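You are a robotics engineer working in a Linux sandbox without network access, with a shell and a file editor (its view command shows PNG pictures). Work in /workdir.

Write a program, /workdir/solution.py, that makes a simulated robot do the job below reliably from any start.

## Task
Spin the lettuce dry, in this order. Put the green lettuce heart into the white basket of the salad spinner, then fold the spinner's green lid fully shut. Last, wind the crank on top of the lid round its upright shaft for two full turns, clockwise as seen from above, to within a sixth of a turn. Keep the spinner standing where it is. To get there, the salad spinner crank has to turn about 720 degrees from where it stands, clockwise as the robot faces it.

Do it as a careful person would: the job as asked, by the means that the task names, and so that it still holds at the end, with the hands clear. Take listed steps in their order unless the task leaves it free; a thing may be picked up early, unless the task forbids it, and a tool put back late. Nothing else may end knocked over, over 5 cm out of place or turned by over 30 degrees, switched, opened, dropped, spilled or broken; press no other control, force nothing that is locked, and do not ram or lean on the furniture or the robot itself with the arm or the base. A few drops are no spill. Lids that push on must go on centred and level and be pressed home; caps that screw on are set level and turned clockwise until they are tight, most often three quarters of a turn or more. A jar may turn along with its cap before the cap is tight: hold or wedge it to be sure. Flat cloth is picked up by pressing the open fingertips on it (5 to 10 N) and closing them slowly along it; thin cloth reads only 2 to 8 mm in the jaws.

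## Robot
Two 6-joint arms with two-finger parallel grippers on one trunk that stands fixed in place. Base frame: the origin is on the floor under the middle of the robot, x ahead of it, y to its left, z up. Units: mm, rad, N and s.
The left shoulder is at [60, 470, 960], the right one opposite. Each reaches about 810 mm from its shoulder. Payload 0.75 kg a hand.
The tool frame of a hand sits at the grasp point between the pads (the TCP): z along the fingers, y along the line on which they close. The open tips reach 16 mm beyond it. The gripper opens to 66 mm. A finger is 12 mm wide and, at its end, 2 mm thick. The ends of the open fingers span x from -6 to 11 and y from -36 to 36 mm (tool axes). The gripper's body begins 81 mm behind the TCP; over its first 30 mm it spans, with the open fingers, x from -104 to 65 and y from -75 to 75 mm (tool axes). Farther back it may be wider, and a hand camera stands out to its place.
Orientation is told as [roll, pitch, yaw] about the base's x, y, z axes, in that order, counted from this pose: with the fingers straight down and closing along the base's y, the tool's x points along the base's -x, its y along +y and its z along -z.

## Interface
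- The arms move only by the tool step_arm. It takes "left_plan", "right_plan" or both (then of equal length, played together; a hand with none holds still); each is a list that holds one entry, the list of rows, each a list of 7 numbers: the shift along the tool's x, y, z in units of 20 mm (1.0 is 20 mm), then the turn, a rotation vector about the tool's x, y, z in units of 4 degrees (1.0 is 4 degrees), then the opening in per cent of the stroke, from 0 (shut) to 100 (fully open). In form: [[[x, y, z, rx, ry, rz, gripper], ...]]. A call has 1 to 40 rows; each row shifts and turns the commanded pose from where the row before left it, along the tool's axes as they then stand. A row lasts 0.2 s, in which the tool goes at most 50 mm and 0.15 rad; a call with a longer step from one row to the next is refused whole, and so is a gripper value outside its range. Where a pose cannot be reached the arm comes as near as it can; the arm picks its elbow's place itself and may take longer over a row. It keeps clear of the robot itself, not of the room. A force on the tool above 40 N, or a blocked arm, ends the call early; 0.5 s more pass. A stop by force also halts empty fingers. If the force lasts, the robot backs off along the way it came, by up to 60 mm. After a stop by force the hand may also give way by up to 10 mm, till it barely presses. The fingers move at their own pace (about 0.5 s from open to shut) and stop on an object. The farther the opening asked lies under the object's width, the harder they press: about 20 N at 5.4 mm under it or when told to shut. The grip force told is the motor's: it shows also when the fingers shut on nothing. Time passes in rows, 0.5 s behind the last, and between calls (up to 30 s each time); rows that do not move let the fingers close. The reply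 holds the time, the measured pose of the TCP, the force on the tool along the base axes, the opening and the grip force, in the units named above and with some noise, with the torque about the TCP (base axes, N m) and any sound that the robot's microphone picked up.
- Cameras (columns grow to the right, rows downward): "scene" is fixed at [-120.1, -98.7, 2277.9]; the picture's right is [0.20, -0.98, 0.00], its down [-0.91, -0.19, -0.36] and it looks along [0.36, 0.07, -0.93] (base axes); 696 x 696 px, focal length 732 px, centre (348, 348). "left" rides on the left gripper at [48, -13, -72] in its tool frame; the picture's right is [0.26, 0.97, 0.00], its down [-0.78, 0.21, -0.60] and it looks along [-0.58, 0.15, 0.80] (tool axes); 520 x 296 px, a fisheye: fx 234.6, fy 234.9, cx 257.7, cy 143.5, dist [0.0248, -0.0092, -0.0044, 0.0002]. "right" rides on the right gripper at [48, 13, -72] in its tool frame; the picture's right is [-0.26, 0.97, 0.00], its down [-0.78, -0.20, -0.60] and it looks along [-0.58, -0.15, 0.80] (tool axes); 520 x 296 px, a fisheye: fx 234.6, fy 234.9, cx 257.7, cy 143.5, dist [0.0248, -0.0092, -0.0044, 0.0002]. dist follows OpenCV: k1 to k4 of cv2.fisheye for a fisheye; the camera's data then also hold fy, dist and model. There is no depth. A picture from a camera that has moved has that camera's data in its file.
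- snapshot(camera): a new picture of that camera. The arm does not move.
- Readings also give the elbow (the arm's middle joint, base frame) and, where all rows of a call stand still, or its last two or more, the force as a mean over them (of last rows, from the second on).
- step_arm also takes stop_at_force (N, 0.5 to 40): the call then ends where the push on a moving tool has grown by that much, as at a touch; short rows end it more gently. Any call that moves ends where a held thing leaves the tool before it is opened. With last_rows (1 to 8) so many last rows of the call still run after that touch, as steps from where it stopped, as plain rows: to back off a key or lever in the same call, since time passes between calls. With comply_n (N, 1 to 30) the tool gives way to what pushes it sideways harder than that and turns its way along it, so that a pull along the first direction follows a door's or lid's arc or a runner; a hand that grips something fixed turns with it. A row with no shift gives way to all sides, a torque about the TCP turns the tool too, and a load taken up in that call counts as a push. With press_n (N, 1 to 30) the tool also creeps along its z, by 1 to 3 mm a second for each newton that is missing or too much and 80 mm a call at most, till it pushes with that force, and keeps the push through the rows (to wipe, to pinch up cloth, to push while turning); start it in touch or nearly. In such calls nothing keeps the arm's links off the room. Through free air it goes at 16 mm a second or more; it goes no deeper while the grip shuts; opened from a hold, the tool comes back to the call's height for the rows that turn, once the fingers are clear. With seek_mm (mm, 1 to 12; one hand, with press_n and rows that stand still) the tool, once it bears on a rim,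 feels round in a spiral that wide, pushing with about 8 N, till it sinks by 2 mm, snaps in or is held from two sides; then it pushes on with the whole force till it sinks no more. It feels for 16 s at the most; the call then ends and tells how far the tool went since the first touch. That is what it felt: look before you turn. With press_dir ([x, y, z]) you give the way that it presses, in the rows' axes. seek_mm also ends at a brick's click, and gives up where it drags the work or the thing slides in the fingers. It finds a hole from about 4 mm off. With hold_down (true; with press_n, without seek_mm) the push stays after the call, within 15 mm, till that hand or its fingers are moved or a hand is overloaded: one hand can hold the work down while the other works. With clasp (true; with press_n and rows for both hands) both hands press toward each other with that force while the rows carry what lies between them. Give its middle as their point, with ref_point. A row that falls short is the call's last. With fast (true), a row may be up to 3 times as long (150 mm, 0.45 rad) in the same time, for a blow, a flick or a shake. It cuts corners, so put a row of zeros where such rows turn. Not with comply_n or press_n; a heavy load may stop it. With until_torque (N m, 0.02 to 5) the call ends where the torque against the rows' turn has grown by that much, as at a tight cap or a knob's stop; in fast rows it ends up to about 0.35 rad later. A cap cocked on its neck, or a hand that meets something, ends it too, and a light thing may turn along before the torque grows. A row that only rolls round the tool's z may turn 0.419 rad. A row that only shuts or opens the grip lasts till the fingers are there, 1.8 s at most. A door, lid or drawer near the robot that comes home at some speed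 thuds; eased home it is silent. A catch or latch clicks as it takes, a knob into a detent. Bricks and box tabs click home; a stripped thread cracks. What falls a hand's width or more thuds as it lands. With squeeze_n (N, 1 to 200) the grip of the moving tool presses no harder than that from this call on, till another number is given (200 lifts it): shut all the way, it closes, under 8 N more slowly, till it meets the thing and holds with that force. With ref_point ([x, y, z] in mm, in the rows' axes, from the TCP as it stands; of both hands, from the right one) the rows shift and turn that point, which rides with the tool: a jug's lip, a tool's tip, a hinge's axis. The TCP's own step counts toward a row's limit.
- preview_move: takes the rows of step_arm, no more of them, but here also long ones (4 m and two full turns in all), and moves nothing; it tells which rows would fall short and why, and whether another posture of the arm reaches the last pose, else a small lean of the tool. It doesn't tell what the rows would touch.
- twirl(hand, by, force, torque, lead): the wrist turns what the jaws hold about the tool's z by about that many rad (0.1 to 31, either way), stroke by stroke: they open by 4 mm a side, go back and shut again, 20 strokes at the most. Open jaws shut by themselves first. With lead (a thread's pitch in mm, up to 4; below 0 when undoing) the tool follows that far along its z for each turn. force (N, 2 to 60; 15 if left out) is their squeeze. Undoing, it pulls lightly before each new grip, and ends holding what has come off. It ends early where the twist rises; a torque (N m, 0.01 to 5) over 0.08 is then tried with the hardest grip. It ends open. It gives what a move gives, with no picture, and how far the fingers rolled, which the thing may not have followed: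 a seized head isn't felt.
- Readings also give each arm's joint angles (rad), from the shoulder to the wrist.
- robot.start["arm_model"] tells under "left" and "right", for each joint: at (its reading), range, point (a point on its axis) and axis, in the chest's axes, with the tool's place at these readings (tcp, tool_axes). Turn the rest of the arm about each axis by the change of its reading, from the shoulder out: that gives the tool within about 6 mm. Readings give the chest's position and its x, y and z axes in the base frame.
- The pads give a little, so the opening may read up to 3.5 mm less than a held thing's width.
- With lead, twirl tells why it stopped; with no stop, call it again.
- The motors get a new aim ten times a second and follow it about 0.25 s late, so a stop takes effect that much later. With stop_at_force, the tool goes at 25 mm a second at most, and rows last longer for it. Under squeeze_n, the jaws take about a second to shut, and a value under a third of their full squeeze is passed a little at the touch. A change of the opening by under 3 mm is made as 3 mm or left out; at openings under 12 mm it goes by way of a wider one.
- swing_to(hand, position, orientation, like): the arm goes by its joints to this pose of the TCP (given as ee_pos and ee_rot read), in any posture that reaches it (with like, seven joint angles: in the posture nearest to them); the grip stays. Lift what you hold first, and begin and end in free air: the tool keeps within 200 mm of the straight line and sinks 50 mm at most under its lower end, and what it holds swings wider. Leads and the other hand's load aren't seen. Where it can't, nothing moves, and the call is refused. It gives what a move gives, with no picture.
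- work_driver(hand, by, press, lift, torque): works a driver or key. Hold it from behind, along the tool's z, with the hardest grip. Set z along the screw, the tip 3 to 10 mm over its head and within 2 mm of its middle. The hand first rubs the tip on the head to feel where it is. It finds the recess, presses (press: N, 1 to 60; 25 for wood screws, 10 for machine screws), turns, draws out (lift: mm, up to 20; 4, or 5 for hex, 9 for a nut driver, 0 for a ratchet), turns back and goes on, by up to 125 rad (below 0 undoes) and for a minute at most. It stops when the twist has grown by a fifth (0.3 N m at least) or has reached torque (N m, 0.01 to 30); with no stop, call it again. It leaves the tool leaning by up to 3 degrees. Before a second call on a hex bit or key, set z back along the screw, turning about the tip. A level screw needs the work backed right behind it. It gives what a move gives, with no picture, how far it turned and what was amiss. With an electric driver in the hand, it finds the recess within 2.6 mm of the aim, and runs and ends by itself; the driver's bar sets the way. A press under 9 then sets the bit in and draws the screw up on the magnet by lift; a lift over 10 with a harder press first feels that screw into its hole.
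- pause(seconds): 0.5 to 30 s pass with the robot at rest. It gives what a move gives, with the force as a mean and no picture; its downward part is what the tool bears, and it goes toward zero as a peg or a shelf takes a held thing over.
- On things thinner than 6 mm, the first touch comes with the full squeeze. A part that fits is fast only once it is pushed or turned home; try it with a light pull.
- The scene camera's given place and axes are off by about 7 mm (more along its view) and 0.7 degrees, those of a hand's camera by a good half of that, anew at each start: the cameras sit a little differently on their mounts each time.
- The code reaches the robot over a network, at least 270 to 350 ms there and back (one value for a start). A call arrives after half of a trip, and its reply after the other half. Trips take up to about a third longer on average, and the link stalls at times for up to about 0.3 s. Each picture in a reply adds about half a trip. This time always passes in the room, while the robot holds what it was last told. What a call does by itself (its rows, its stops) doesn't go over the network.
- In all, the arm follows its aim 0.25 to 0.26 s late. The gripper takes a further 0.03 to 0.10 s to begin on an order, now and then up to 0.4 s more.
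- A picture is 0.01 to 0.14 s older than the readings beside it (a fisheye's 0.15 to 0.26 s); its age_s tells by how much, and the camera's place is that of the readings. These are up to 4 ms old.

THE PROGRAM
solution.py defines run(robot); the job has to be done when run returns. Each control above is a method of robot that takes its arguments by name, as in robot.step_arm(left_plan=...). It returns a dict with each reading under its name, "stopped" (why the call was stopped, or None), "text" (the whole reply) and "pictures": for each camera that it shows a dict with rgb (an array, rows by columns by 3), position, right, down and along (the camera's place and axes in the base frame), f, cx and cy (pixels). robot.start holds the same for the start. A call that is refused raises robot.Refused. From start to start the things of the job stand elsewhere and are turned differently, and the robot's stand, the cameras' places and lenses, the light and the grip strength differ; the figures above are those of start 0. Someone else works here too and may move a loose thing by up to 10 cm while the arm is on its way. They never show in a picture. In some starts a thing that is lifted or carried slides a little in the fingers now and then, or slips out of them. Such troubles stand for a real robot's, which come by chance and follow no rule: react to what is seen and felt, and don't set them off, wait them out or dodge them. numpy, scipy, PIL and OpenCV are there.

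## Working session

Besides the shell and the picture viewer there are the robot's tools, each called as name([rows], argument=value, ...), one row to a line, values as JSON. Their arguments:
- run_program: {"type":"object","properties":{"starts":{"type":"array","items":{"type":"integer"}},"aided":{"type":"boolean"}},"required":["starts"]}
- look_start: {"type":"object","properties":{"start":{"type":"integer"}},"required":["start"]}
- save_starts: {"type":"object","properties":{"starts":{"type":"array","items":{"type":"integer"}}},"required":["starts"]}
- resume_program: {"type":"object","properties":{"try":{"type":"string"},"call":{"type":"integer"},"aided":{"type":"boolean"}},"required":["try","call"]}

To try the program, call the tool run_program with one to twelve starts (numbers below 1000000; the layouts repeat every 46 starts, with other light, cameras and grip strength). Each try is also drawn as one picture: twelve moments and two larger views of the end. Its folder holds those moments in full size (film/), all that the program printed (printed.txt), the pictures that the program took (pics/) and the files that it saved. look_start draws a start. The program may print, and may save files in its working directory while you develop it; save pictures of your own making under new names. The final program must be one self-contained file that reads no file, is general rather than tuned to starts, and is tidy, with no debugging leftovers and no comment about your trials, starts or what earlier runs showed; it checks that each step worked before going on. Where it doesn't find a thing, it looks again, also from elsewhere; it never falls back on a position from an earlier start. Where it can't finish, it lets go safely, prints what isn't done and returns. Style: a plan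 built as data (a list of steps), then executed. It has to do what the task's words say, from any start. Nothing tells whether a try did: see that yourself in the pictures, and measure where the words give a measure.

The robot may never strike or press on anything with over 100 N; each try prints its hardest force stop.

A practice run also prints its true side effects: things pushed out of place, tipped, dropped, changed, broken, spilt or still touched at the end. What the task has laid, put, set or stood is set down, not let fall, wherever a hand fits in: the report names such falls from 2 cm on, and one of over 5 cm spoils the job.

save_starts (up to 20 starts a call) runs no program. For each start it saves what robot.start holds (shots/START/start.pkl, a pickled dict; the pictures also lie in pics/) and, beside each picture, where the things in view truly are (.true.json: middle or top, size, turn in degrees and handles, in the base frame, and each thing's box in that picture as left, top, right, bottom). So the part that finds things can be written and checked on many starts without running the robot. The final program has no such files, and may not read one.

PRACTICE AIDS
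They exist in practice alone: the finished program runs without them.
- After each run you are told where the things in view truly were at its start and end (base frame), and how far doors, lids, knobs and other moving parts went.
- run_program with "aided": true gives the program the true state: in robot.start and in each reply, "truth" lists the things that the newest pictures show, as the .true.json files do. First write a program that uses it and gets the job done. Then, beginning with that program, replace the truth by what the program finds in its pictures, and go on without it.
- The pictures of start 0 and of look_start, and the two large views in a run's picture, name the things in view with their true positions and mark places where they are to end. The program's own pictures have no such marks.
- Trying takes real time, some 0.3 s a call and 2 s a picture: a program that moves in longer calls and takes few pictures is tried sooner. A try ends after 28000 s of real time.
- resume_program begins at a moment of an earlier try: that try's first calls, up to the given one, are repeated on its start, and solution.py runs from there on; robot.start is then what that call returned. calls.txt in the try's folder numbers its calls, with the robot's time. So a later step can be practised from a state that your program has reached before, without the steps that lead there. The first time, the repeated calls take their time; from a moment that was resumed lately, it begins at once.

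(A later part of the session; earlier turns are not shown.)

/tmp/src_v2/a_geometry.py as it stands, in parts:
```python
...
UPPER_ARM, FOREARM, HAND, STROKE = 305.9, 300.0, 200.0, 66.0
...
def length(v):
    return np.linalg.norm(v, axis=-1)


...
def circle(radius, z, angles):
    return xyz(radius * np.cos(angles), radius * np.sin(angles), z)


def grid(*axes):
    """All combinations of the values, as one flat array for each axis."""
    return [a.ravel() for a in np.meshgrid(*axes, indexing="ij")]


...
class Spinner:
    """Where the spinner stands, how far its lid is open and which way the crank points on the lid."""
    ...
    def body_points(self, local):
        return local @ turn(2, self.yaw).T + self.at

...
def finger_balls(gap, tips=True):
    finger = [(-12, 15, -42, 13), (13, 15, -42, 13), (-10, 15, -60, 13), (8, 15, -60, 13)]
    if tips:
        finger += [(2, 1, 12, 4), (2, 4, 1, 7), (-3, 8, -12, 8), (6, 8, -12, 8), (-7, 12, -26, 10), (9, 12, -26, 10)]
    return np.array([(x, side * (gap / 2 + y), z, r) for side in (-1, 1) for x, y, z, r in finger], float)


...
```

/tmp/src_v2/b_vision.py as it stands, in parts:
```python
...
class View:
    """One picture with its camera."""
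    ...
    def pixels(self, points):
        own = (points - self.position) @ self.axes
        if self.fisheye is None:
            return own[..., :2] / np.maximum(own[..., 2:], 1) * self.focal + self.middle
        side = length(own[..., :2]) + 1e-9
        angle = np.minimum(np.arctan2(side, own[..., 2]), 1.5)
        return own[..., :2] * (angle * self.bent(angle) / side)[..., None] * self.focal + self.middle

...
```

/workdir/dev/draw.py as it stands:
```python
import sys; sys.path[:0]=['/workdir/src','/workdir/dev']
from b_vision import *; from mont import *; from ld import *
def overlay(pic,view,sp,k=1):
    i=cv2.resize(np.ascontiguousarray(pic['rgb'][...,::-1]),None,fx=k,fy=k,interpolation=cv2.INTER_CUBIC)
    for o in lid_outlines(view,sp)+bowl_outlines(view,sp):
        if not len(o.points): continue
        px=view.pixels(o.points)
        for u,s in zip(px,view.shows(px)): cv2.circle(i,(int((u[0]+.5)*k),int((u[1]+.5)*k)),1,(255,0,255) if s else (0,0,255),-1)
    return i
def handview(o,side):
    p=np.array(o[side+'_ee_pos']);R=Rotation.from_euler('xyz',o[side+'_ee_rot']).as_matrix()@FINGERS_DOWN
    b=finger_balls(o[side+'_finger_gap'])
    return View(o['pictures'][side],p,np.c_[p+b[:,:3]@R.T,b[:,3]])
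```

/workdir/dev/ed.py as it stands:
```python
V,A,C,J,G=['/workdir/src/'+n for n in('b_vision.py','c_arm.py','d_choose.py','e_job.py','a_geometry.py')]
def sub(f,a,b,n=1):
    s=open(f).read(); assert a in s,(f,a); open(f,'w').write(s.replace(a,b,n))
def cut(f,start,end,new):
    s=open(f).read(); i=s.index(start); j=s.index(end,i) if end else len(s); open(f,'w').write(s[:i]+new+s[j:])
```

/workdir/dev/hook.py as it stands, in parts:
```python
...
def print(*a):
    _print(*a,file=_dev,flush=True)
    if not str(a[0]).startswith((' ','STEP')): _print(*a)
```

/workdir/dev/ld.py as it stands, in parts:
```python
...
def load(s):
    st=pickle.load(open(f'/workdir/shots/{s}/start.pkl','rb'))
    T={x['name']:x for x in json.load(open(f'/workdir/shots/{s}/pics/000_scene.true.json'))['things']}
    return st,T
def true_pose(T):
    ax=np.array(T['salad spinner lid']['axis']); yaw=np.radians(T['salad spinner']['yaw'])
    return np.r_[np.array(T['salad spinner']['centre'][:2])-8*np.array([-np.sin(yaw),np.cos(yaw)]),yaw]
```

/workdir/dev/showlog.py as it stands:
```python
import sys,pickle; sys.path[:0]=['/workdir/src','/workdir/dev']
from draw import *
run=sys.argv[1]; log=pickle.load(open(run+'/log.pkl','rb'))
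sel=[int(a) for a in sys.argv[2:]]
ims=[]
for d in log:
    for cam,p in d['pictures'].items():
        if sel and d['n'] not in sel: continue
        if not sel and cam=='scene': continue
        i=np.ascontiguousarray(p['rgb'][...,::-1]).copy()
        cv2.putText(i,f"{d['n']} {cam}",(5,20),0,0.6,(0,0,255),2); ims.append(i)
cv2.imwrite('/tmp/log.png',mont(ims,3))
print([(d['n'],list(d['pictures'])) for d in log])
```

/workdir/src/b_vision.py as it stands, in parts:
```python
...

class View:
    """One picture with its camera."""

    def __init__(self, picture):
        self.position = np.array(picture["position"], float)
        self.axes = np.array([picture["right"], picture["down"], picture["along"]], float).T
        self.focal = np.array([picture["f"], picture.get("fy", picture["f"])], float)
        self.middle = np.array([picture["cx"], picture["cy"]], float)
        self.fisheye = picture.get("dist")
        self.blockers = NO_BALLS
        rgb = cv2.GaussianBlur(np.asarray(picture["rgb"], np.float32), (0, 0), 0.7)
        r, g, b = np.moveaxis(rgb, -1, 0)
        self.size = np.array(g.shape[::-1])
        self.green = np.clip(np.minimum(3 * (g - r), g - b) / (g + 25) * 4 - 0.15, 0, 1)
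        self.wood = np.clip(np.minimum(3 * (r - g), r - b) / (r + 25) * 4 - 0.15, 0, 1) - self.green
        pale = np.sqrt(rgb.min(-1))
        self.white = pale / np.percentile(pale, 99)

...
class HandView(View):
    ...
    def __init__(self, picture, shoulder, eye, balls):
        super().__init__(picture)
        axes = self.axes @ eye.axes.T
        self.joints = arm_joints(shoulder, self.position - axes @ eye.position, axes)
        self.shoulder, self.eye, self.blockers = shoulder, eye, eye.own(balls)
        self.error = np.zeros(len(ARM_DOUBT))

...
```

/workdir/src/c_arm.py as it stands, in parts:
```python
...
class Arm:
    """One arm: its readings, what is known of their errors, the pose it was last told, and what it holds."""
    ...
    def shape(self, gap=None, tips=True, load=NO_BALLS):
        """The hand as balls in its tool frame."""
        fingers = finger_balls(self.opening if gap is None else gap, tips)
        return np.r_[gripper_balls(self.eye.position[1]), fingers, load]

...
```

run_program(starts=[11,18,21,22,33,27,5,13], aided=true)

```text
start 11: the program ran to its end; ended at 115 s after 51 calls; force stops 0; side effects: none; picture: runs/013_start11/film.png
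truly, at the start (base frame, mm): lettuce heart middle [354.0, -265.0, 766.0]; salad spinner middle [369.0, 16.0, 806.0], turned -70.0 degrees; salad spinner lid middle [486.0, 57.0, 1001.0], turned to 95.0 degrees (shut 0.0, open 95.0); salad spinner crank middle [538.0, 36.0, 996.0], turned to 0.0 degrees (shut 0.0, open 360.0)
truly, at the end (base frame, mm): lettuce heart middle [354.0, -265.0, 766.0]; salad spinner middle [369.0, 16.0, 806.0], turned -70.0 degrees; salad spinner lid middle [486.0, 57.0, 1001.0], turned to 95.0 degrees (shut 0.0, open 95.0); salad spinner crank middle [538.0, 36.0, 996.0], turned to 0.0 degrees (shut 0.0, open 360.0)
truly, parts that move: salad spinner lid turns from 0 (shut) to 95 (open) degrees: 95 at the start, 95 to 95 on the way, 95 at the end; salad spinner crank turns from 0 (shut) to 360 (open) degrees: 0 at the start, 0 to 0 on the way, 0 at the end; salad spinner basket turns from 0 (shut) to 360 (open) degrees: 0.1 at the start, 0.1 to 0.1 on the way, 0.1 at the end
pick up the lettuce: the lettuce has moved
pick up the lettuce: the lettuce is not where it was seen
pick up the lettuce: the lettuce is not where it was seen
pick up the lettuce: the lettuce is not where it was seen
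Not done: pick up the lettuce; pass the lettuce to the hand that fits into the basket; set the lettuce down in the basket; fold the lid shut; wind the crank two turns clockwise; take the hands clear

start 18: the program ran to its end; ended at 322 s after 147 calls; force stops 0; side effects: none; picture: runs/013_start18/film.png
truly, at the start (base frame, mm): lettuce heart middle [454.0, -215.0, 766.0]; salad spinner middle [371.0, 23.0, 806.0], turned 179.0 degrees; salad spinner lid middle [370.0, -100.0, 1001.0], turned to 95.0 degrees (shut 0.0, open 95.0); salad spinner crank middle [331.0, -142.0, 996.0], turned to 0.0 degrees (shut 0.0, open 360.0)
truly, at the end (base frame, mm): lettuce heart middle [326.0, 64.0, 776.0]; salad spinner middle [375.0, 30.0, 806.0], turned -178.0 degrees; salad spinner lid middle [375.0, 40.0, 870.0], turned to -0.0 degrees (shut 0.0, open 95.0); salad spinner crank middle [337.0, 41.0, 912.0], turned to -726.8 degrees (shut 0.0, open 360.0)
truly, parts that move: salad spinner lid turns from 0 (shut) to 95 (open) degrees: 95 at the start, -0 to 95 on the way, -0 at the end; salad spinner crank turns from 0 (shut) to 360 (open) degrees: 0 at the start, -726.8 to 0.2 on the way, -726.8 at the end; salad spinner basket turns from 0 (shut) to 360 (open) degrees: 0.1 at the start, -2180.3 to 0.7 on the way, -2180.3 at the end
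Done: the lettuce is in the basket, the lid is shut and the crank has made two turns.

start 21: the program ran to its end; ended at 290 s after 135 calls; force stops 0; side effects: none; picture: runs/013_start21/film.png
truly, at the start (base frame, mm): lettuce heart middle [454.0, -265.0, 766.0]; salad spinner middle [431.0, 24.0, 806.0], turned 58.0 degrees; salad spinner lid middle [327.0, 90.0, 1001.0], turned to 95.0 degrees (shut 0.0, open 95.0); salad spinner crank middle [311.0, 144.0, 996.0], turned to 0.0 degrees (shut 0.0, open 360.0)
truly, at the end (base frame, mm): salad spinner middle [436.0, 17.0, 806.0], turned 59.0 degrees; salad spinner lid middle [444.0, 12.0, 870.0], turned to -0.0 degrees (shut 0.0, open 95.0); salad spinner crank middle [462.0, 46.0, 912.0], turned to 0.2 degrees (shut 0.0, open 360.0)
truly, parts that move: salad spinner lid turns from 0 (shut) to 95 (open) degrees: 95 at the start, 0 to 95 on the way, -0 at the end; salad spinner crank turns from 0 (shut) to 360 (open) degrees: 0 at the start, 0 to 0.2 on the way, 0.2 at the end; salad spinner basket turns from 0 (shut) to 360 (open) degrees: 0.1 at the start, 0.1 to 0.7 on the way, 0.6 at the end
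fold the lid shut: right arm: stopped in row 2 (right hand): the held thing left the tool; the commanded pose is now the measured one
wind the crank two turns clockwise: left arm: move refused (row 1 steps farther than a row can; nothing moved)
wind the crank two turns clockwise: left arm: move refused (row 1 steps farther than a row can; nothing moved)
wind the crank two turns clockwise: left arm: move refused (row 1 steps farther than a row can; nothing moved)
wind the crank two turns clockwise: left arm: move refused (row 1 steps farther than a row can; nothing moved)
Not done: wind the crank two turns clockwise; take the hands clear

start 22: the program ran to its end; ended at 343 s after 155 calls; force stops 0; side effects: none; picture: runs/013_start22/film.png
truly, at the start (base frame, mm): lettuce heart middle [354.0, -265.0, 766.0]; salad spinner middle [358.0, 44.0, 806.0], turned -78.0 degrees; salad spinner lid middle [479.0, 68.0, 1001.0], turned to 95.0 degrees (shut 0.0, open 95.0); salad spinner crank middle [528.0, 40.0, 996.0], turned to 0.0 degrees (shut 0.0, open 360.0)
truly, at the end (base frame, mm): lettuce heart middle [357.0, 33.0, 774.0]; salad spinner middle [352.0, 39.0, 806.0], turned -82.0 degrees; salad spinner lid middle [343.0, 37.0, 870.0], turned to -0.0 degrees (shut 0.0, open 95.0); salad spinner crank middle [350.0, 0.0, 912.0], turned to -720.8 degrees (shut 0.0, open 360.0)
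truly, parts that move: salad spinner lid turns from 0 (shut) to 95 (open) degrees: 95 at the start, -0 to 95 on the way, -0 at the end; salad spinner crank turns from 0 (shut) to 360 (open) degrees: 0 at the start, -720.8 to 0.3 on the way, -720.8 at the end; salad spinner basket turns from 0 (shut) to 360 (open) degrees: 0.1 at the start, -2162.5 to 0.9 on the way, -2162.5 at the end
fold the lid shut: the fingers missed the handle
fold the lid shut: the fingers missed the handle
Done: the lettuce is in the basket, the lid is shut and the crank has made two turns.

start 33: the program ran to its end; ended at 274 s after 135 calls; force stops 0; side effects: none; picture: runs/013_start33/film.png
truly, at the start (base frame, mm): lettuce heart middle [454.0, -215.0, 766.0]; salad spinner middle [413.0, 35.0, 806.0], turned -91.0 degrees; salad spinner lid middle [536.0, 32.0, 1001.0], turned to 95.0 degrees (shut 0.0, open 95.0); salad spinner crank middle [578.0, -6.0, 996.0], turned to 0.0 degrees (shut 0.0, open 360.0)
truly, at the end (base frame, mm): lettuce heart middle [423.0, 29.0, 774.0]; salad spinner middle [405.0, 35.0, 806.0], turned -95.0 degrees; salad spinner lid middle [396.0, 35.0, 870.0], turned to -0.0 degrees (shut 0.0, open 95.0); salad spinner crank middle [391.0, -2.0, 912.0], turned to -725.5 degrees (shut 0.0, open 360.0)
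truly, parts that move: salad spinner lid turns from 0 (shut) to 95 (open) degrees: 95 at the start, -0 to 95 on the way, -0 at the end; salad spinner crank turns from 0 (shut) to 360 (open) degrees: 0 at the start, -725.5 to 0.3 on the way, -725.5 at the end; salad spinner basket turns from 0 (shut) to 360 (open) degrees: 0.1 at the start, -2176.5 to 0.9 on the way, -2176.5 at the end
share out the work between the hands: right arm: move refused (row 1 steps farther than a row can; nothing moved)
Done: the lettuce is in the basket, the lid is shut and the crank has made two turns.

start 27: the program ran to its end; ended at 300 s after 134 calls; force stops 0; side effects: none; picture: runs/013_start27/film.png
truly, at the start (base frame, mm): lettuce heart middle [404.0, -315.0, 766.0]; salad spinner middle [373.0, -69.0, 806.0], turned -97.0 degrees; salad spinner lid middle [495.0, -85.0, 1001.0], turned to 95.0 degrees (shut 0.0, open 95.0); salad spinner crank middle [532.0, -128.0, 996.0], turned to 0.0 degrees (shut 0.0, open 360.0)
truly, at the end (base frame, mm): lettuce heart middle [361.0, -53.0, 774.0]; salad spinner middle [368.0, -66.0, 806.0], turned -94.0 degrees; salad spinner lid middle [358.0, -65.0, 870.0], turned to -0.0 degrees (shut 0.0, open 95.0); salad spinner crank middle [352.0, -103.0, 912.0], turned to -727.7 degrees (shut 0.0, open 360.0)
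truly, parts that move: salad spinner lid turns from 0 (shut) to 95 (open) degrees: 95 at the start, -0 to 95 on the way, -0 at the end; salad spinner crank turns from 0 (shut) to 360 (open) degrees: 0 at the start, -727.7 to 0.3 on the way, -727.7 at the end; salad spinner basket turns from 0 (shut) to 360 (open) degrees: 0.1 at the start, -2183.1 to 0.8 on the way, -2183.1 at the end
fold the lid shut: the fingers missed the handle
Done: the lettuce is in the basket, the lid is shut and the crank has made two turns.

start 5: the program ran to its end; ended at 347 s after 170 calls; force stops 0; side effects: none; picture: runs/013_start5/film.png
truly, at the start (base frame, mm): lettuce heart middle [354.0, -365.0, 766.0]; salad spinner middle [446.0, -67.0, 806.0], turned 11.0 degrees; salad spinner lid middle [423.0, 54.0, 1001.0], turned to 95.0 degrees (shut 0.0, open 95.0); salad spinner crank middle [453.0, 103.0, 996.0], turned to 0.0 degrees (shut 0.0, open 360.0); lemon middle [521.0, -457.0, 779.0]
truly, at the end (base frame, mm): salad spinner middle [448.0, -73.0, 806.0], turned 11.0 degrees; salad spinner lid middle [450.0, -82.0, 870.0], turned to -0.0 degrees (shut 0.0, open 95.0); salad spinner crank middle [487.0, -78.0, 912.0], turned to -727.8 degrees (shut 0.0, open 360.0); lemon middle [521.0, -457.0, 779.0]
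truly, parts that move: salad spinner lid turns from 0 (shut) to 95 (open) degrees: 95 at the start, -0 to 95 on the way, -0 at the end; salad spinner crank turns from 0 (shut) to 360 (open) degrees: 0 at the start, -727.8 to 0.2 on the way, -727.8 at the end; salad spinner basket turns from 0 (shut) to 360 (open) degrees: 0.1 at the start, -2183.3 to 0.6 on the way, -2183.3 at the end
wind the crank two turns clockwise: right arm: move refused (row 1 steps farther than a row can; nothing moved)
wind the crank two turns clockwise: right arm: move refused (row 1 steps farther than a row can; nothing moved)
wind the crank two turns clockwise: right arm: move refused (row 1 steps farther than a row can; nothing moved)
Done: the lettuce is in the basket, the lid is shut and the crank has made two turns.

start 13: the program ran to its end; ended at 264 s after 124 calls; force stops 0; side effects: none; picture: runs/013_start13/film.png
truly, at the start (base frame, mm): lettuce heart middle [404.0, -215.0, 766.0]; salad spinner middle [384.0, 107.0, 806.0], turned 75.0 degrees; salad spinner lid middle [265.0, 140.0, 1001.0], turned to 95.0 degrees (shut 0.0, open 95.0); salad spinner crank middle [235.0, 187.0, 996.0], turned to 0.0 degrees (shut 0.0, open 360.0)
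truly, at the end (base frame, mm): lettuce heart middle [434.0, 104.0, 776.0]; salad spinner middle [379.0, 110.0, 806.0], turned 75.0 degrees; salad spinner lid middle [388.0, 107.0, 870.0], turned to -0.0 degrees (shut 0.0, open 95.0); salad spinner crank middle [403.0, 142.0, 912.0], turned to -730.8 degrees (shut 0.0, open 360.0)
truly, parts that move: salad spinner lid turns from 0 (shut) to 95 (open) degrees: 95 at the start, -0 to 95 on the way, -0 at the end; salad spinner crank turns from 0 (shut) to 360 (open) degrees: 0 at the start, -730.8 to 0.2 on the way, -730.8 at the end; salad spinner basket turns from 0 (shut) to 360 (open) degrees: 0.1 at the start, -2192.5 to 0.6 on the way, -2192.5 at the end
Done: the lettuce is in the basket, the lid is shut and the crank has made two turns.
```

```bash
cd /workdir && cat runs/013_start11/dev.txt | cut -c1-170; python3 dev/showlog.py runs/013_start11
```

```text
STEP find the spinner
STEP find the lettuce
STEP share out the work between the hands
  room 17 right right
  seen right [-0.6  3.7  0.2] 0.1 [  0.44   0.98 169.  ] 1 dq [-0.3  0.2  0.1  1.3 -1.5  0. ] [ 0.4 -0.6  1. ]
  seen right [-1.3 -2.   0.2] 0.2 [  0.4    0.92 140.  ] 0 dq [-0.4 -0.  -0.1  1.2 -1.  -0.1] [ 0.5 -1.1  2.3]
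  seen right [-2.4 -0.  -0.6] -0.1 [  0.46   0.81 116.  ] 2 dq [-0.4 -0.1 -0.1  1.1 -0.7 -0.4] [-0.4 -1.   2.6]
STEP pick up the lettuce
  lettuce [ 356. -276.  768.] 131.0 [30. 13.] 40
  lettuce [ 353. -275.  768.] 173.0 [37. 29.] 27
  lettuce [ 358. -276.  768.] 134.0 [32. 19.] 25
  lettuce [ 352. -276.  768.] 180.0 [38. 26.] 30
  lettuce [ 358. -278.  768.] 147.0 [31. 22.] 22
pick up the lettuce: the lettuce has moved
STEP find the spinner
STEP find the lettuce
STEP share out the work between the hands
  room 17 right right
  seen right [-1.9  2.8  0.3] 0.2 [  0.63   0.99 190.  ] 0 dq [-0.5 -0.  -0.2  1.2 -0.7 -0.4] [-0.3 -1.5  3.2]
STEP pick up the lettuce
  lettuce [ 345. -257.  768.] 48.0 [50. 11.] 24
pick up the lettuce: the lettuce is not where it was seen
STEP find the spinner
STEP find the lettuce
STEP share out the work between the hands
  room 17 right right
  seen right [-1.9  3.3  0.5] -0.0 [  0.68   1.   197.  ] 0 dq [-0.6  0.  -0.2  1.2 -0.8 -0.4] [-0.3 -1.5  3.7]
STEP pick up the lettuce
  lettuce [ 348. -255.  768.] 50.0 [47. 11.] 26
pick up the lettuce: the lettuce is not where it was seen
STEP find the spinner
STEP find the lettuce
STEP share out the work between the hands
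  room 17 right right
  seen right [-1.5  3.7  0.3] -0.1 [  0.67   0.98 193.  ] 0 dq [-0.6  0.  -0.2  1.2 -0.8 -0.4] [-0.2 -1.6  4.1]
STEP pick up the lettuce
  lettuce [ 348. -255.  768.] 48.0 [42. 11.] 24
pick up the lettuce: the lettuce is not where it was seen
Not done: pick up the lettuce; pass the lettuce to the hand that fits into the basket; set the lettuce down in the basket; fold the lid shut; wind the crank two turns clo
[(1, ['scene']), (2, ['scene']), (4, ['right']), (6, ['right']), (9, ['right']), (11, ['right']), (13, ['right']), (15, ['right']), (17, ['right']), (20, ['right']), (25, ['scene']), (26, ['scene']), (28, ['right']), (30, ['right']), (32, ['right']), (34, ['scene']), (35, ['scene']), (37, ['right']), (39, ['right']), (41, ['right']), (43, ['scene']), (44, ['scene']), (46, ['right']), (48, ['right']), (50, ['right'])]
```

View /tmp/log.png

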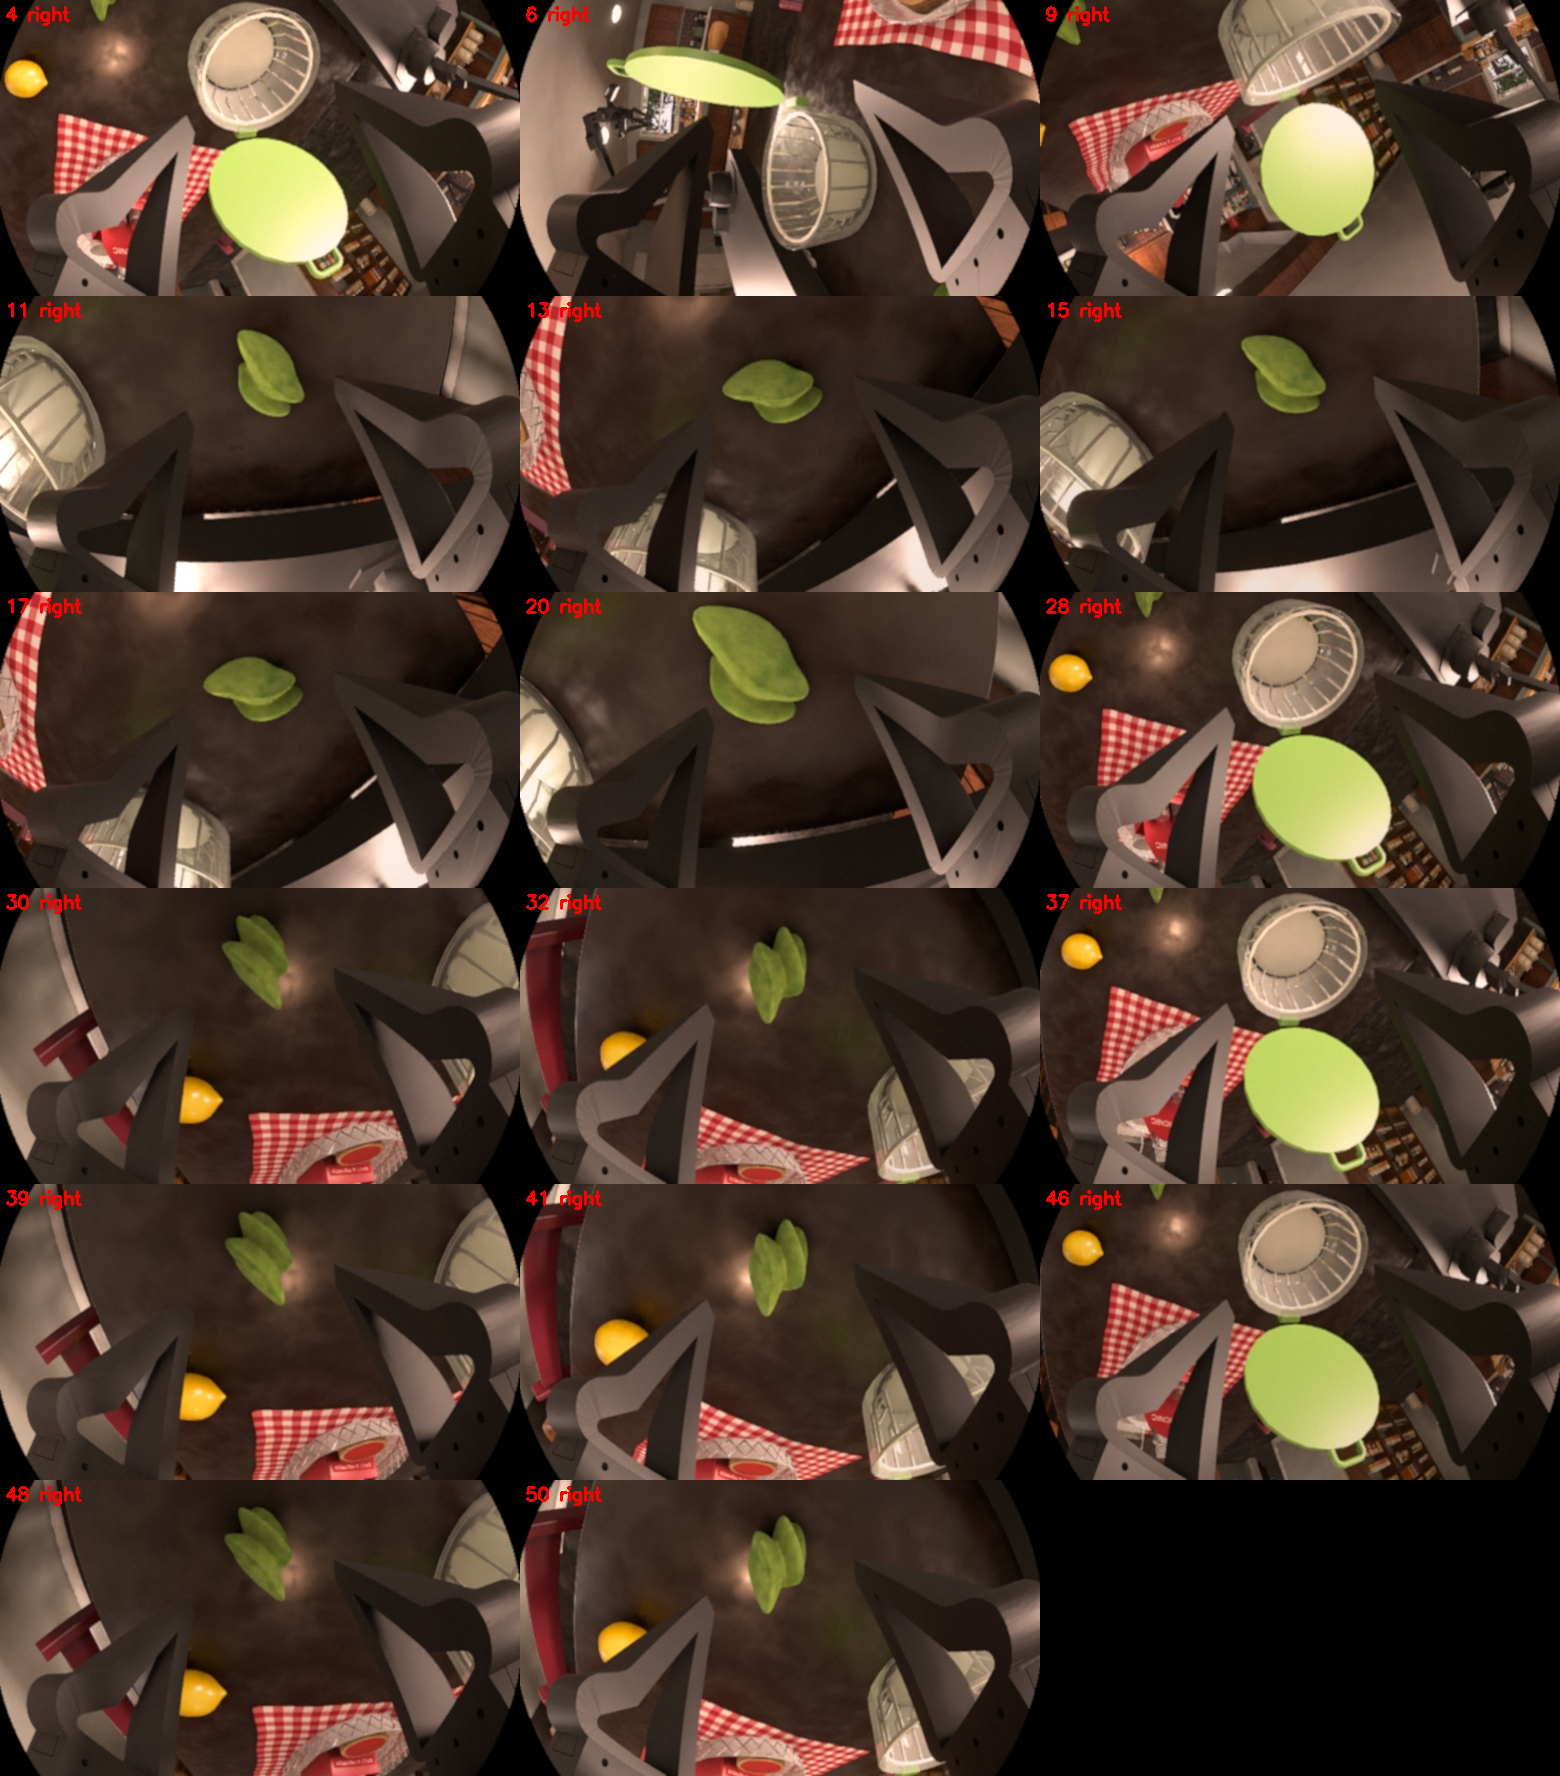

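```bash
cd /workdir && cat dev/ld.py dev/mont.py; cat dev/t_geo.py | head -40; cat > dev/t_cast.py <<'EOF'
import sys; sys.path[:0]=['/workdir/src','/workdir/dev']
from e_job import *; from ld import *
np.set_printoptions(legacy='1.25',suppress=True,linewidth=170,precision=2)
class Rb: pass
ims=[]
for s in range(36):
    st,T=load(s); rb=Rb(); rb.start=st; out=[s]
    for side in('left','right'):
        a=Arm(rb,side); rgb=st['pictures'][side]['rgb'].astype(float)
        if s==0:
            im=rgb.astype(np.uint8).copy()
            for b in finger_balls(STROKE):
                p=a.eye.pixels(b[:3]); cv2.circle(im,tuple(p.astype(int)),3,(255,0,0),1)
            ims.append(im[...,::-1])
    if s in(11,3,20,30): ims+= [st['pictures'][k]['rgb'][...,::-1] for k in('left','right')]
from mont import *
cv2.imwrite('/tmp/log.png',np.vstack([np.hstack(ims[i:i+2]) for i in range(0,len(ims),2)]))
EOF
python3 dev/t_cast.py
```

```text
import json,pickle,numpy as np
def load(s):
    st=pickle.load(open(f'/workdir/shots/{s}/start.pkl','rb'))
    T={x['name']:x for x in json.load(open(f'/workdir/shots/{s}/pics/000_scene.true.json'))['things']}
    return st,T
def true_pose(T):
    ax=np.array(T['salad spinner lid']['axis']); yaw=np.radians(T['salad spinner']['yaw'])
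    return np.r_[np.array(T['salad spinner']['centre'][:2])-8*np.array([-np.sin(yaw),np.cos(yaw)]),yaw]
import sys,cv2,numpy as np
def mont(ims,cols,size=None):
    if size: ims=[cv2.resize(i,size,interpolation=cv2.INTER_AREA) for i in ims]
    h=max(i.shape[0] for i in ims); w=max(i.shape[1] for i in ims)
    rows=(len(ims)+cols-1)//cols
    o=np.zeros((rows*h,cols*w,3),np.uint8)
    for k,i in enumerate(ims):
        r,c=divmod(k,cols); o[r*h:r*h+i.shape[0],c*w:c*w+i.shape[1]]=i
    return o
import sys,pickle,time; sys.path[:0]=['/workdir/src','/workdir/dev']
from e_job import *; from draw import *
np.set_printoptions(legacy='1.25',suppress=True,linewidth=200)
class Rb: pass
def views(run):
    log=pickle.load(open(run+'/log.pkl','rb')); rb=Rb(); rb.start=load(int(run.split('start')[-1])%46)[0]; job=Job(rb)
    for d,nx in zip(log,log[1:]):
        cam=list(d['pictures'])[0]
        if cam=='scene' or not d['spinner']: continue
        arm=job.arms[cam=='right']
        v=HandView(d['pictures'][cam],arm.shoulder,arm.eye,np.r_[finger_balls(d[cam+'_finger_gap']),d['load'][cam]+[0,0,0,12]])
        seen=not np.allclose(nx['error'][cam],d['error'][cam])
        yield d,cam,v.corrected(nx['error'][cam]),replace(Spinner(**nx['spinner']),lid=d['spinner']['lid']),seen
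if __name__=='__main__':
  rows=[]; ims=[]
  for run in sys.argv[1:]:
    for d,cam,v,sp,seen in views(run):
        if not seen or not sp.lid: continue
        out=[]
        for o in lid_outlines(v,sp)+bowl_outlines(v,sp):
            if not len(o.points): out+=[np.nan]; continue
            p,f,n,_=edge_matches(v,sp,o,10); mm=-np.sum((v.pixels(p)-f)*n,-1)*length(p-v.position)/235
            if o.channel=='white' and len(o.points)==48 and not o.ridge:
                for part in(p[:,2]>800,p[:,2]<800): out+=[np.median(mm[part]) if part.sum()>4 else np.nan]
            else: out+=[np.median(mm) if len(mm)>4 else np.nan]
        e=v.position-sp.at-800*UP; el=np.degrees(np.arctan2(e[2],length(e[:2])))
        rows.append([el,length(e)]+out); ims.append((el,overlay(d['pictures'][cam],v,sp)))
  print('elev dist disc handle top foot ring floor')
  for r in sorted(rows): print(np.round(r,1))
  ims.sort(key=lambda a:a[0]); cv2.imwrite('/tmp/log.png',mont([i for _,i in ims[:9]],3))
```

View /tmp/log.png

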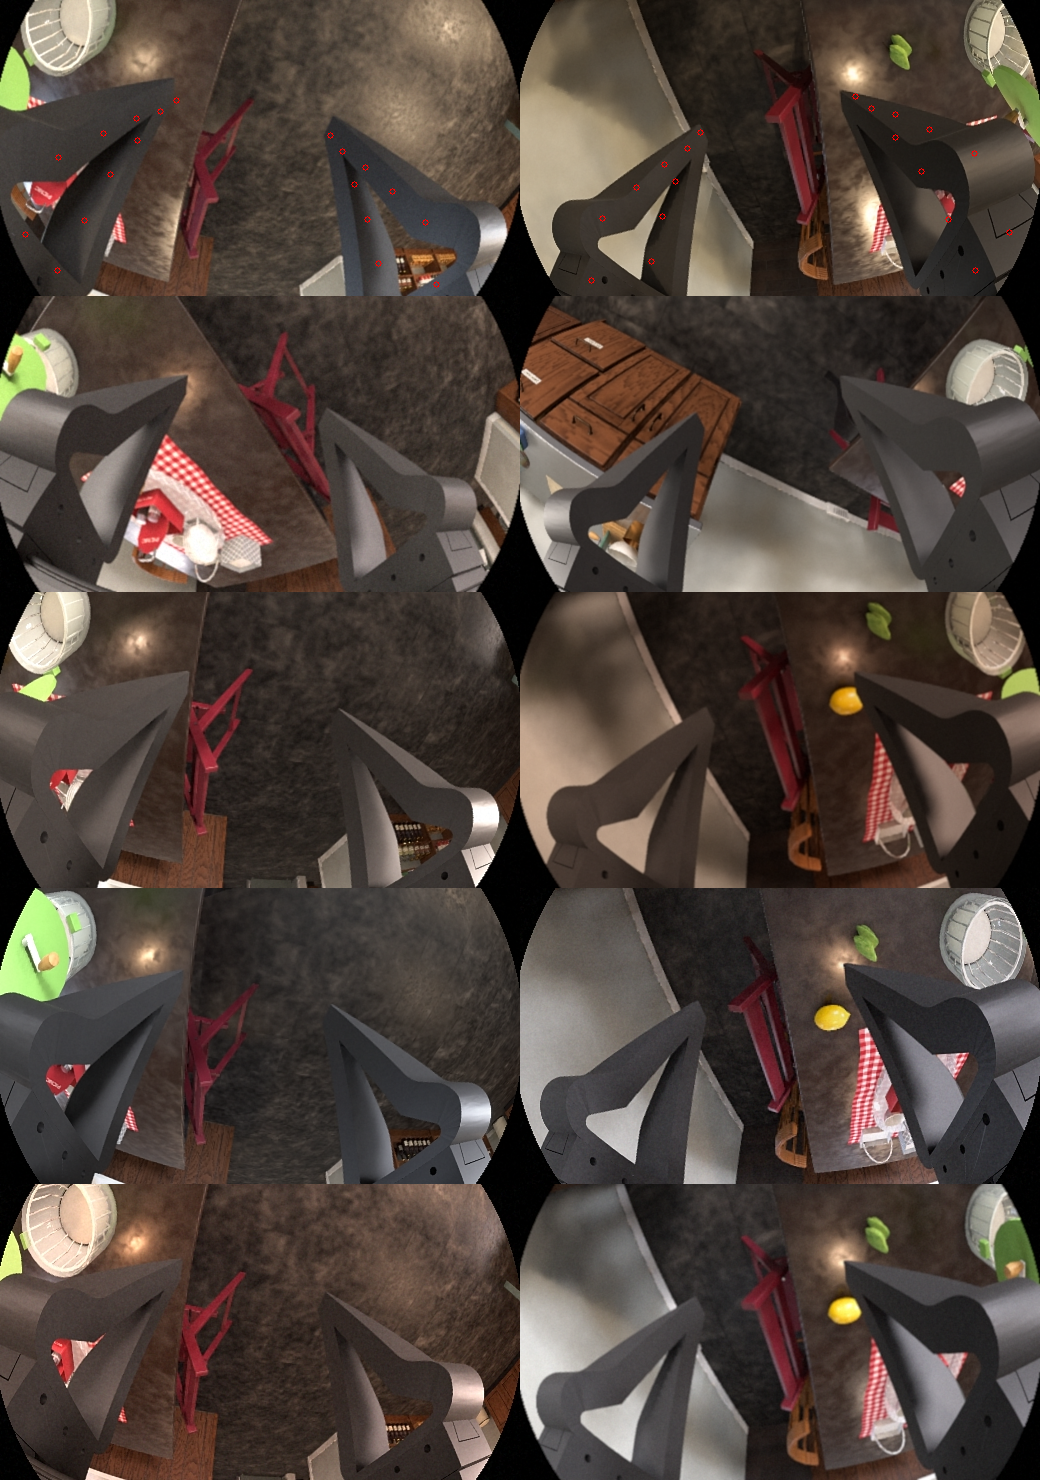

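```bash
cd /workdir && cat > dev/t_cast.py <<'EOF'
import sys,glob; sys.path[:0]=['/workdir/src','/workdir/dev']
from e_job import *; from ld import *
np.set_printoptions(legacy='1.25',suppress=True,linewidth=170,precision=3)
class Rb: pass
def chroma(px): return np.log((px[:,[0,2]]+2)/(px[:,[1]]+2))
def blur(p): return cv2.GaussianBlur(np.asarray(p['rgb'],np.float32),(0,0),1.5)
def grey_all(rgb,lo=35,hi=245,w=0.25):
    px=rgb[::3,::3].reshape(-1,3); px=px[(px.min(1)>lo)&(px.max(1)<hi)]; c=chroma(px); m=np.zeros(2)
    for _ in range(4): m=np.median(c[length(c-m)<w],0)
    return m
def at(rgb,pix):
    pix=np.round(pix).astype(int); ok=np.all((pix>=0)&(pix<rgb.shape[1::-1]),1); return rgb[pix[ok,1],pix[ok,0]]
res={'scene':[],'hand':[]}
for s in range(36):
    st,T=load(s); rb=Rb(); rb.start=st; x,y,yaw=true_pose(T); sp=Spinner(np.array([x,y,0]),yaw)
    for cam in('scene','right'):
        p=st['pictures'][cam]; v=View(p); rgb=blur(p)
        if 'lettuce heart' not in T: continue
        c=v.pixels(np.array(T['lettuce heart']['centre'],float)); r=14 if cam=='scene' else 25
        px=at(rgb,c+np.array(grid(np.arange(-r,r),np.arange(-r,r))).T)
        px=px[(px[:,1]>1.7*px[:,2])&(px[:,1]>0.9*px[:,0])&(px[:,1]>50)]
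        if len(px)<40: continue
        let=np.median(chroma(px),0); row=[let,grey_all(rgb),grey_all(rgb,110)]
        if cam!='scene':
            a=Arm(rb,cam); pix=a.eye.pixels(finger_balls(STROKE)[:,:3]); pix=(pix[:,None]+np.array(grid([-6,0,6],[-6,0,6])).T).reshape(-1,2)
            f=at(rgb,pix); row.append(np.median(chroma(f[f.min(1)>15]),0))
        else:
            f=at(rgb,v.pixels(sp.body_points(circle(np.repeat([30,60,100],24),np.repeat([760,760,853],24),np.tile(np.arange(24)*.26,3)))))
            row.append(np.median(chroma(f[np.argsort(-f.min(1))[:30]]),0))
        res['scene' if cam=='scene' else 'hand'].append(np.r_[s,np.ravel(row)])
for k,r in res.items():
    r=np.array(r); print(k,len(r),'lettuce',r[:,1:3].mean(0),r[:,1:3].std(0),r[:,1].min(),r[:,1].max())
    for i,n in((3,'all'),(5,'bright'),(7,'ref')):
        d=r[:,1:3]-r[:,i:i+2]; print(' ',n,'grey',r[:,i:i+2].mean(0),r[:,i:i+2].std(0),'resid',d.mean(0),d.std(0),d[:,0].min().round(3),d[:,0].max().round(3))
EOF
python3 dev/t_cast.py
```

```text
scene 36 lettuce [-0.16  -0.752] [0.042 0.057] -0.27652055 -0.0652137
  all grey [ 0.083 -0.074] [0.044 0.038] resid [-0.243 -0.678] [0.023 0.04 ] -0.293 -0.191
  bright grey [ 0.059 -0.06 ] [0.042 0.036] resid [-0.218 -0.692] [0.029 0.038] -0.28 -0.16
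  ref grey [ 0.038 -0.086] [0.036 0.044] resid [-0.197 -0.665] [0.028 0.038] -0.257 -0.122
hand 35 lettuce [-0.148 -0.735] [0.039 0.053] -0.21199173 -0.035675447
  all grey [ 0.062 -0.08 ] [0.044 0.051] resid [-0.21  -0.655] [0.014 0.031] -0.247 -0.178
  bright grey [ 0.036 -0.074] [0.041 0.047] resid [-0.185 -0.661] [0.012 0.032] -0.22 -0.152
  ref grey [ 0.057 -0.043] [0.051 0.055] resid [-0.205 -0.692] [0.019 0.032] -0.261 -0.169
```

```bash
cd /workdir && cat > /tmp/e2.py <<'EOF'
import sys; sys.path.insert(0,'/workdir/dev')
from ed import *
sub(V,'''class View:
    """One picture with its camera."""

    def __init__(self, picture):
''','''def colour_cast(rgb):
    """By how much a picture's greys are too red and too blue, as a factor for each channel."""
    pixels = rgb[::3, ::3].reshape(-1, 3)
    pixels = pixels[(pixels.min(1) > 35) & (pixels.max(1) < 245)]
    tints, grey = np.log(pixels / pixels[:, 1:2]), np.zeros(3)
    for _ in range(4):
        grey = np.median(np.r_[tints[length(tints - grey) < 0.25], [grey]], 0)
    return np.exp(grey - USUAL_TINT)


class View:
    """One picture with its camera."""

    def __init__(self, picture, cast=None):
''')
sub(V,'''        r, g, b = np.moveaxis(rgb, -1, 0)
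''','''        self.cast = colour_cast(rgb) if cast is None else cast
        r, g, b = np.moveaxis(rgb / self.cast, -1, 0)
''')
sub(V,'''np.sqrt(rgb.min(-1))''','''np.sqrt(np.minimum(g, np.minimum(r, b)))''')
sub(V,'''        super().__init__(picture)
''','''        super().__init__(picture, eye.cast)
''')
sub(V,'''

def colour_cast''','''# The room's greys lean a little toward brown.
USUAL_TINT = np.array([0.035, 0.0, -0.04])


def colour_cast''')
EOF
python3 /tmp/e2.py; for s in 21 33 5; do echo == $s; grep -n -B12 -m1 "refused" runs/013_start$s/dev.txt | cut -c1-150| tail -8; grep -n -i -B3 -A1 -m1 "refus" runs/013_start$s/calls.txt | cut -c1-400; done
```

```text
== 21
53-  crank 0.0 1.47
54-  wound 0.0 1.47
55-      lag -1.0 crank 0.2 h 117.0 [436.0, 17.0, 806.0] 59.0 est 60.0
56-  seen left [-0.5 -0.2 -0.1] -0.8 [ 0.95  0.   40.  ] 1 dq [-0.1  0.4 -0.1 -1.7 -1.1  0.2] [-2.4  3.9  2.5]
57-  crank 0.0 1.45
58-  wound 0.0 1.45
59-  stroke -250.0 -1 48
60:wind the crank two turns clockwise: left arm: move refused (row 1 steps farther than a row can; nothing moved)
== 33
1-STEP find the spinner
2-STEP find the lettuce
3-STEP share out the work between the hands
4-  room 18 right right
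5-  seen right [-0.2 12.9  0.3] -0.1 [  0.8   1.  204. ] 8 dq [-0.4 -0.2 -0.2  5.6 -2.4 -2.7] [ 0.9 -1.3  0.4]
6:share out the work between the hands: right arm: move refused (row 1 steps farther than a row can; nothing moved)
== 5
52-  crank 100.0 1.23
53-  wound -258.0 1.23
54-      lag -0.0 crank -259.3 h 118.0 [448.0, -73.0, 806.0] 11.0 est 12.0
55-  seen right [-0.1 -0.2  0.2] -0.0 [ 1.  0. 38.] 1 dq [ 0.1 -0.3 -0.3  1.3 -0.3  0.1] [0.6 0.7 0.6]
56-  crank 103.0 1.42
57-  wound -255.0 1.42
58-  stroke -230.0 -1 41
59:wind the crank two turns clockwise: right arm: move refused (row 1 steps farther than a row can; nothing moved)
```

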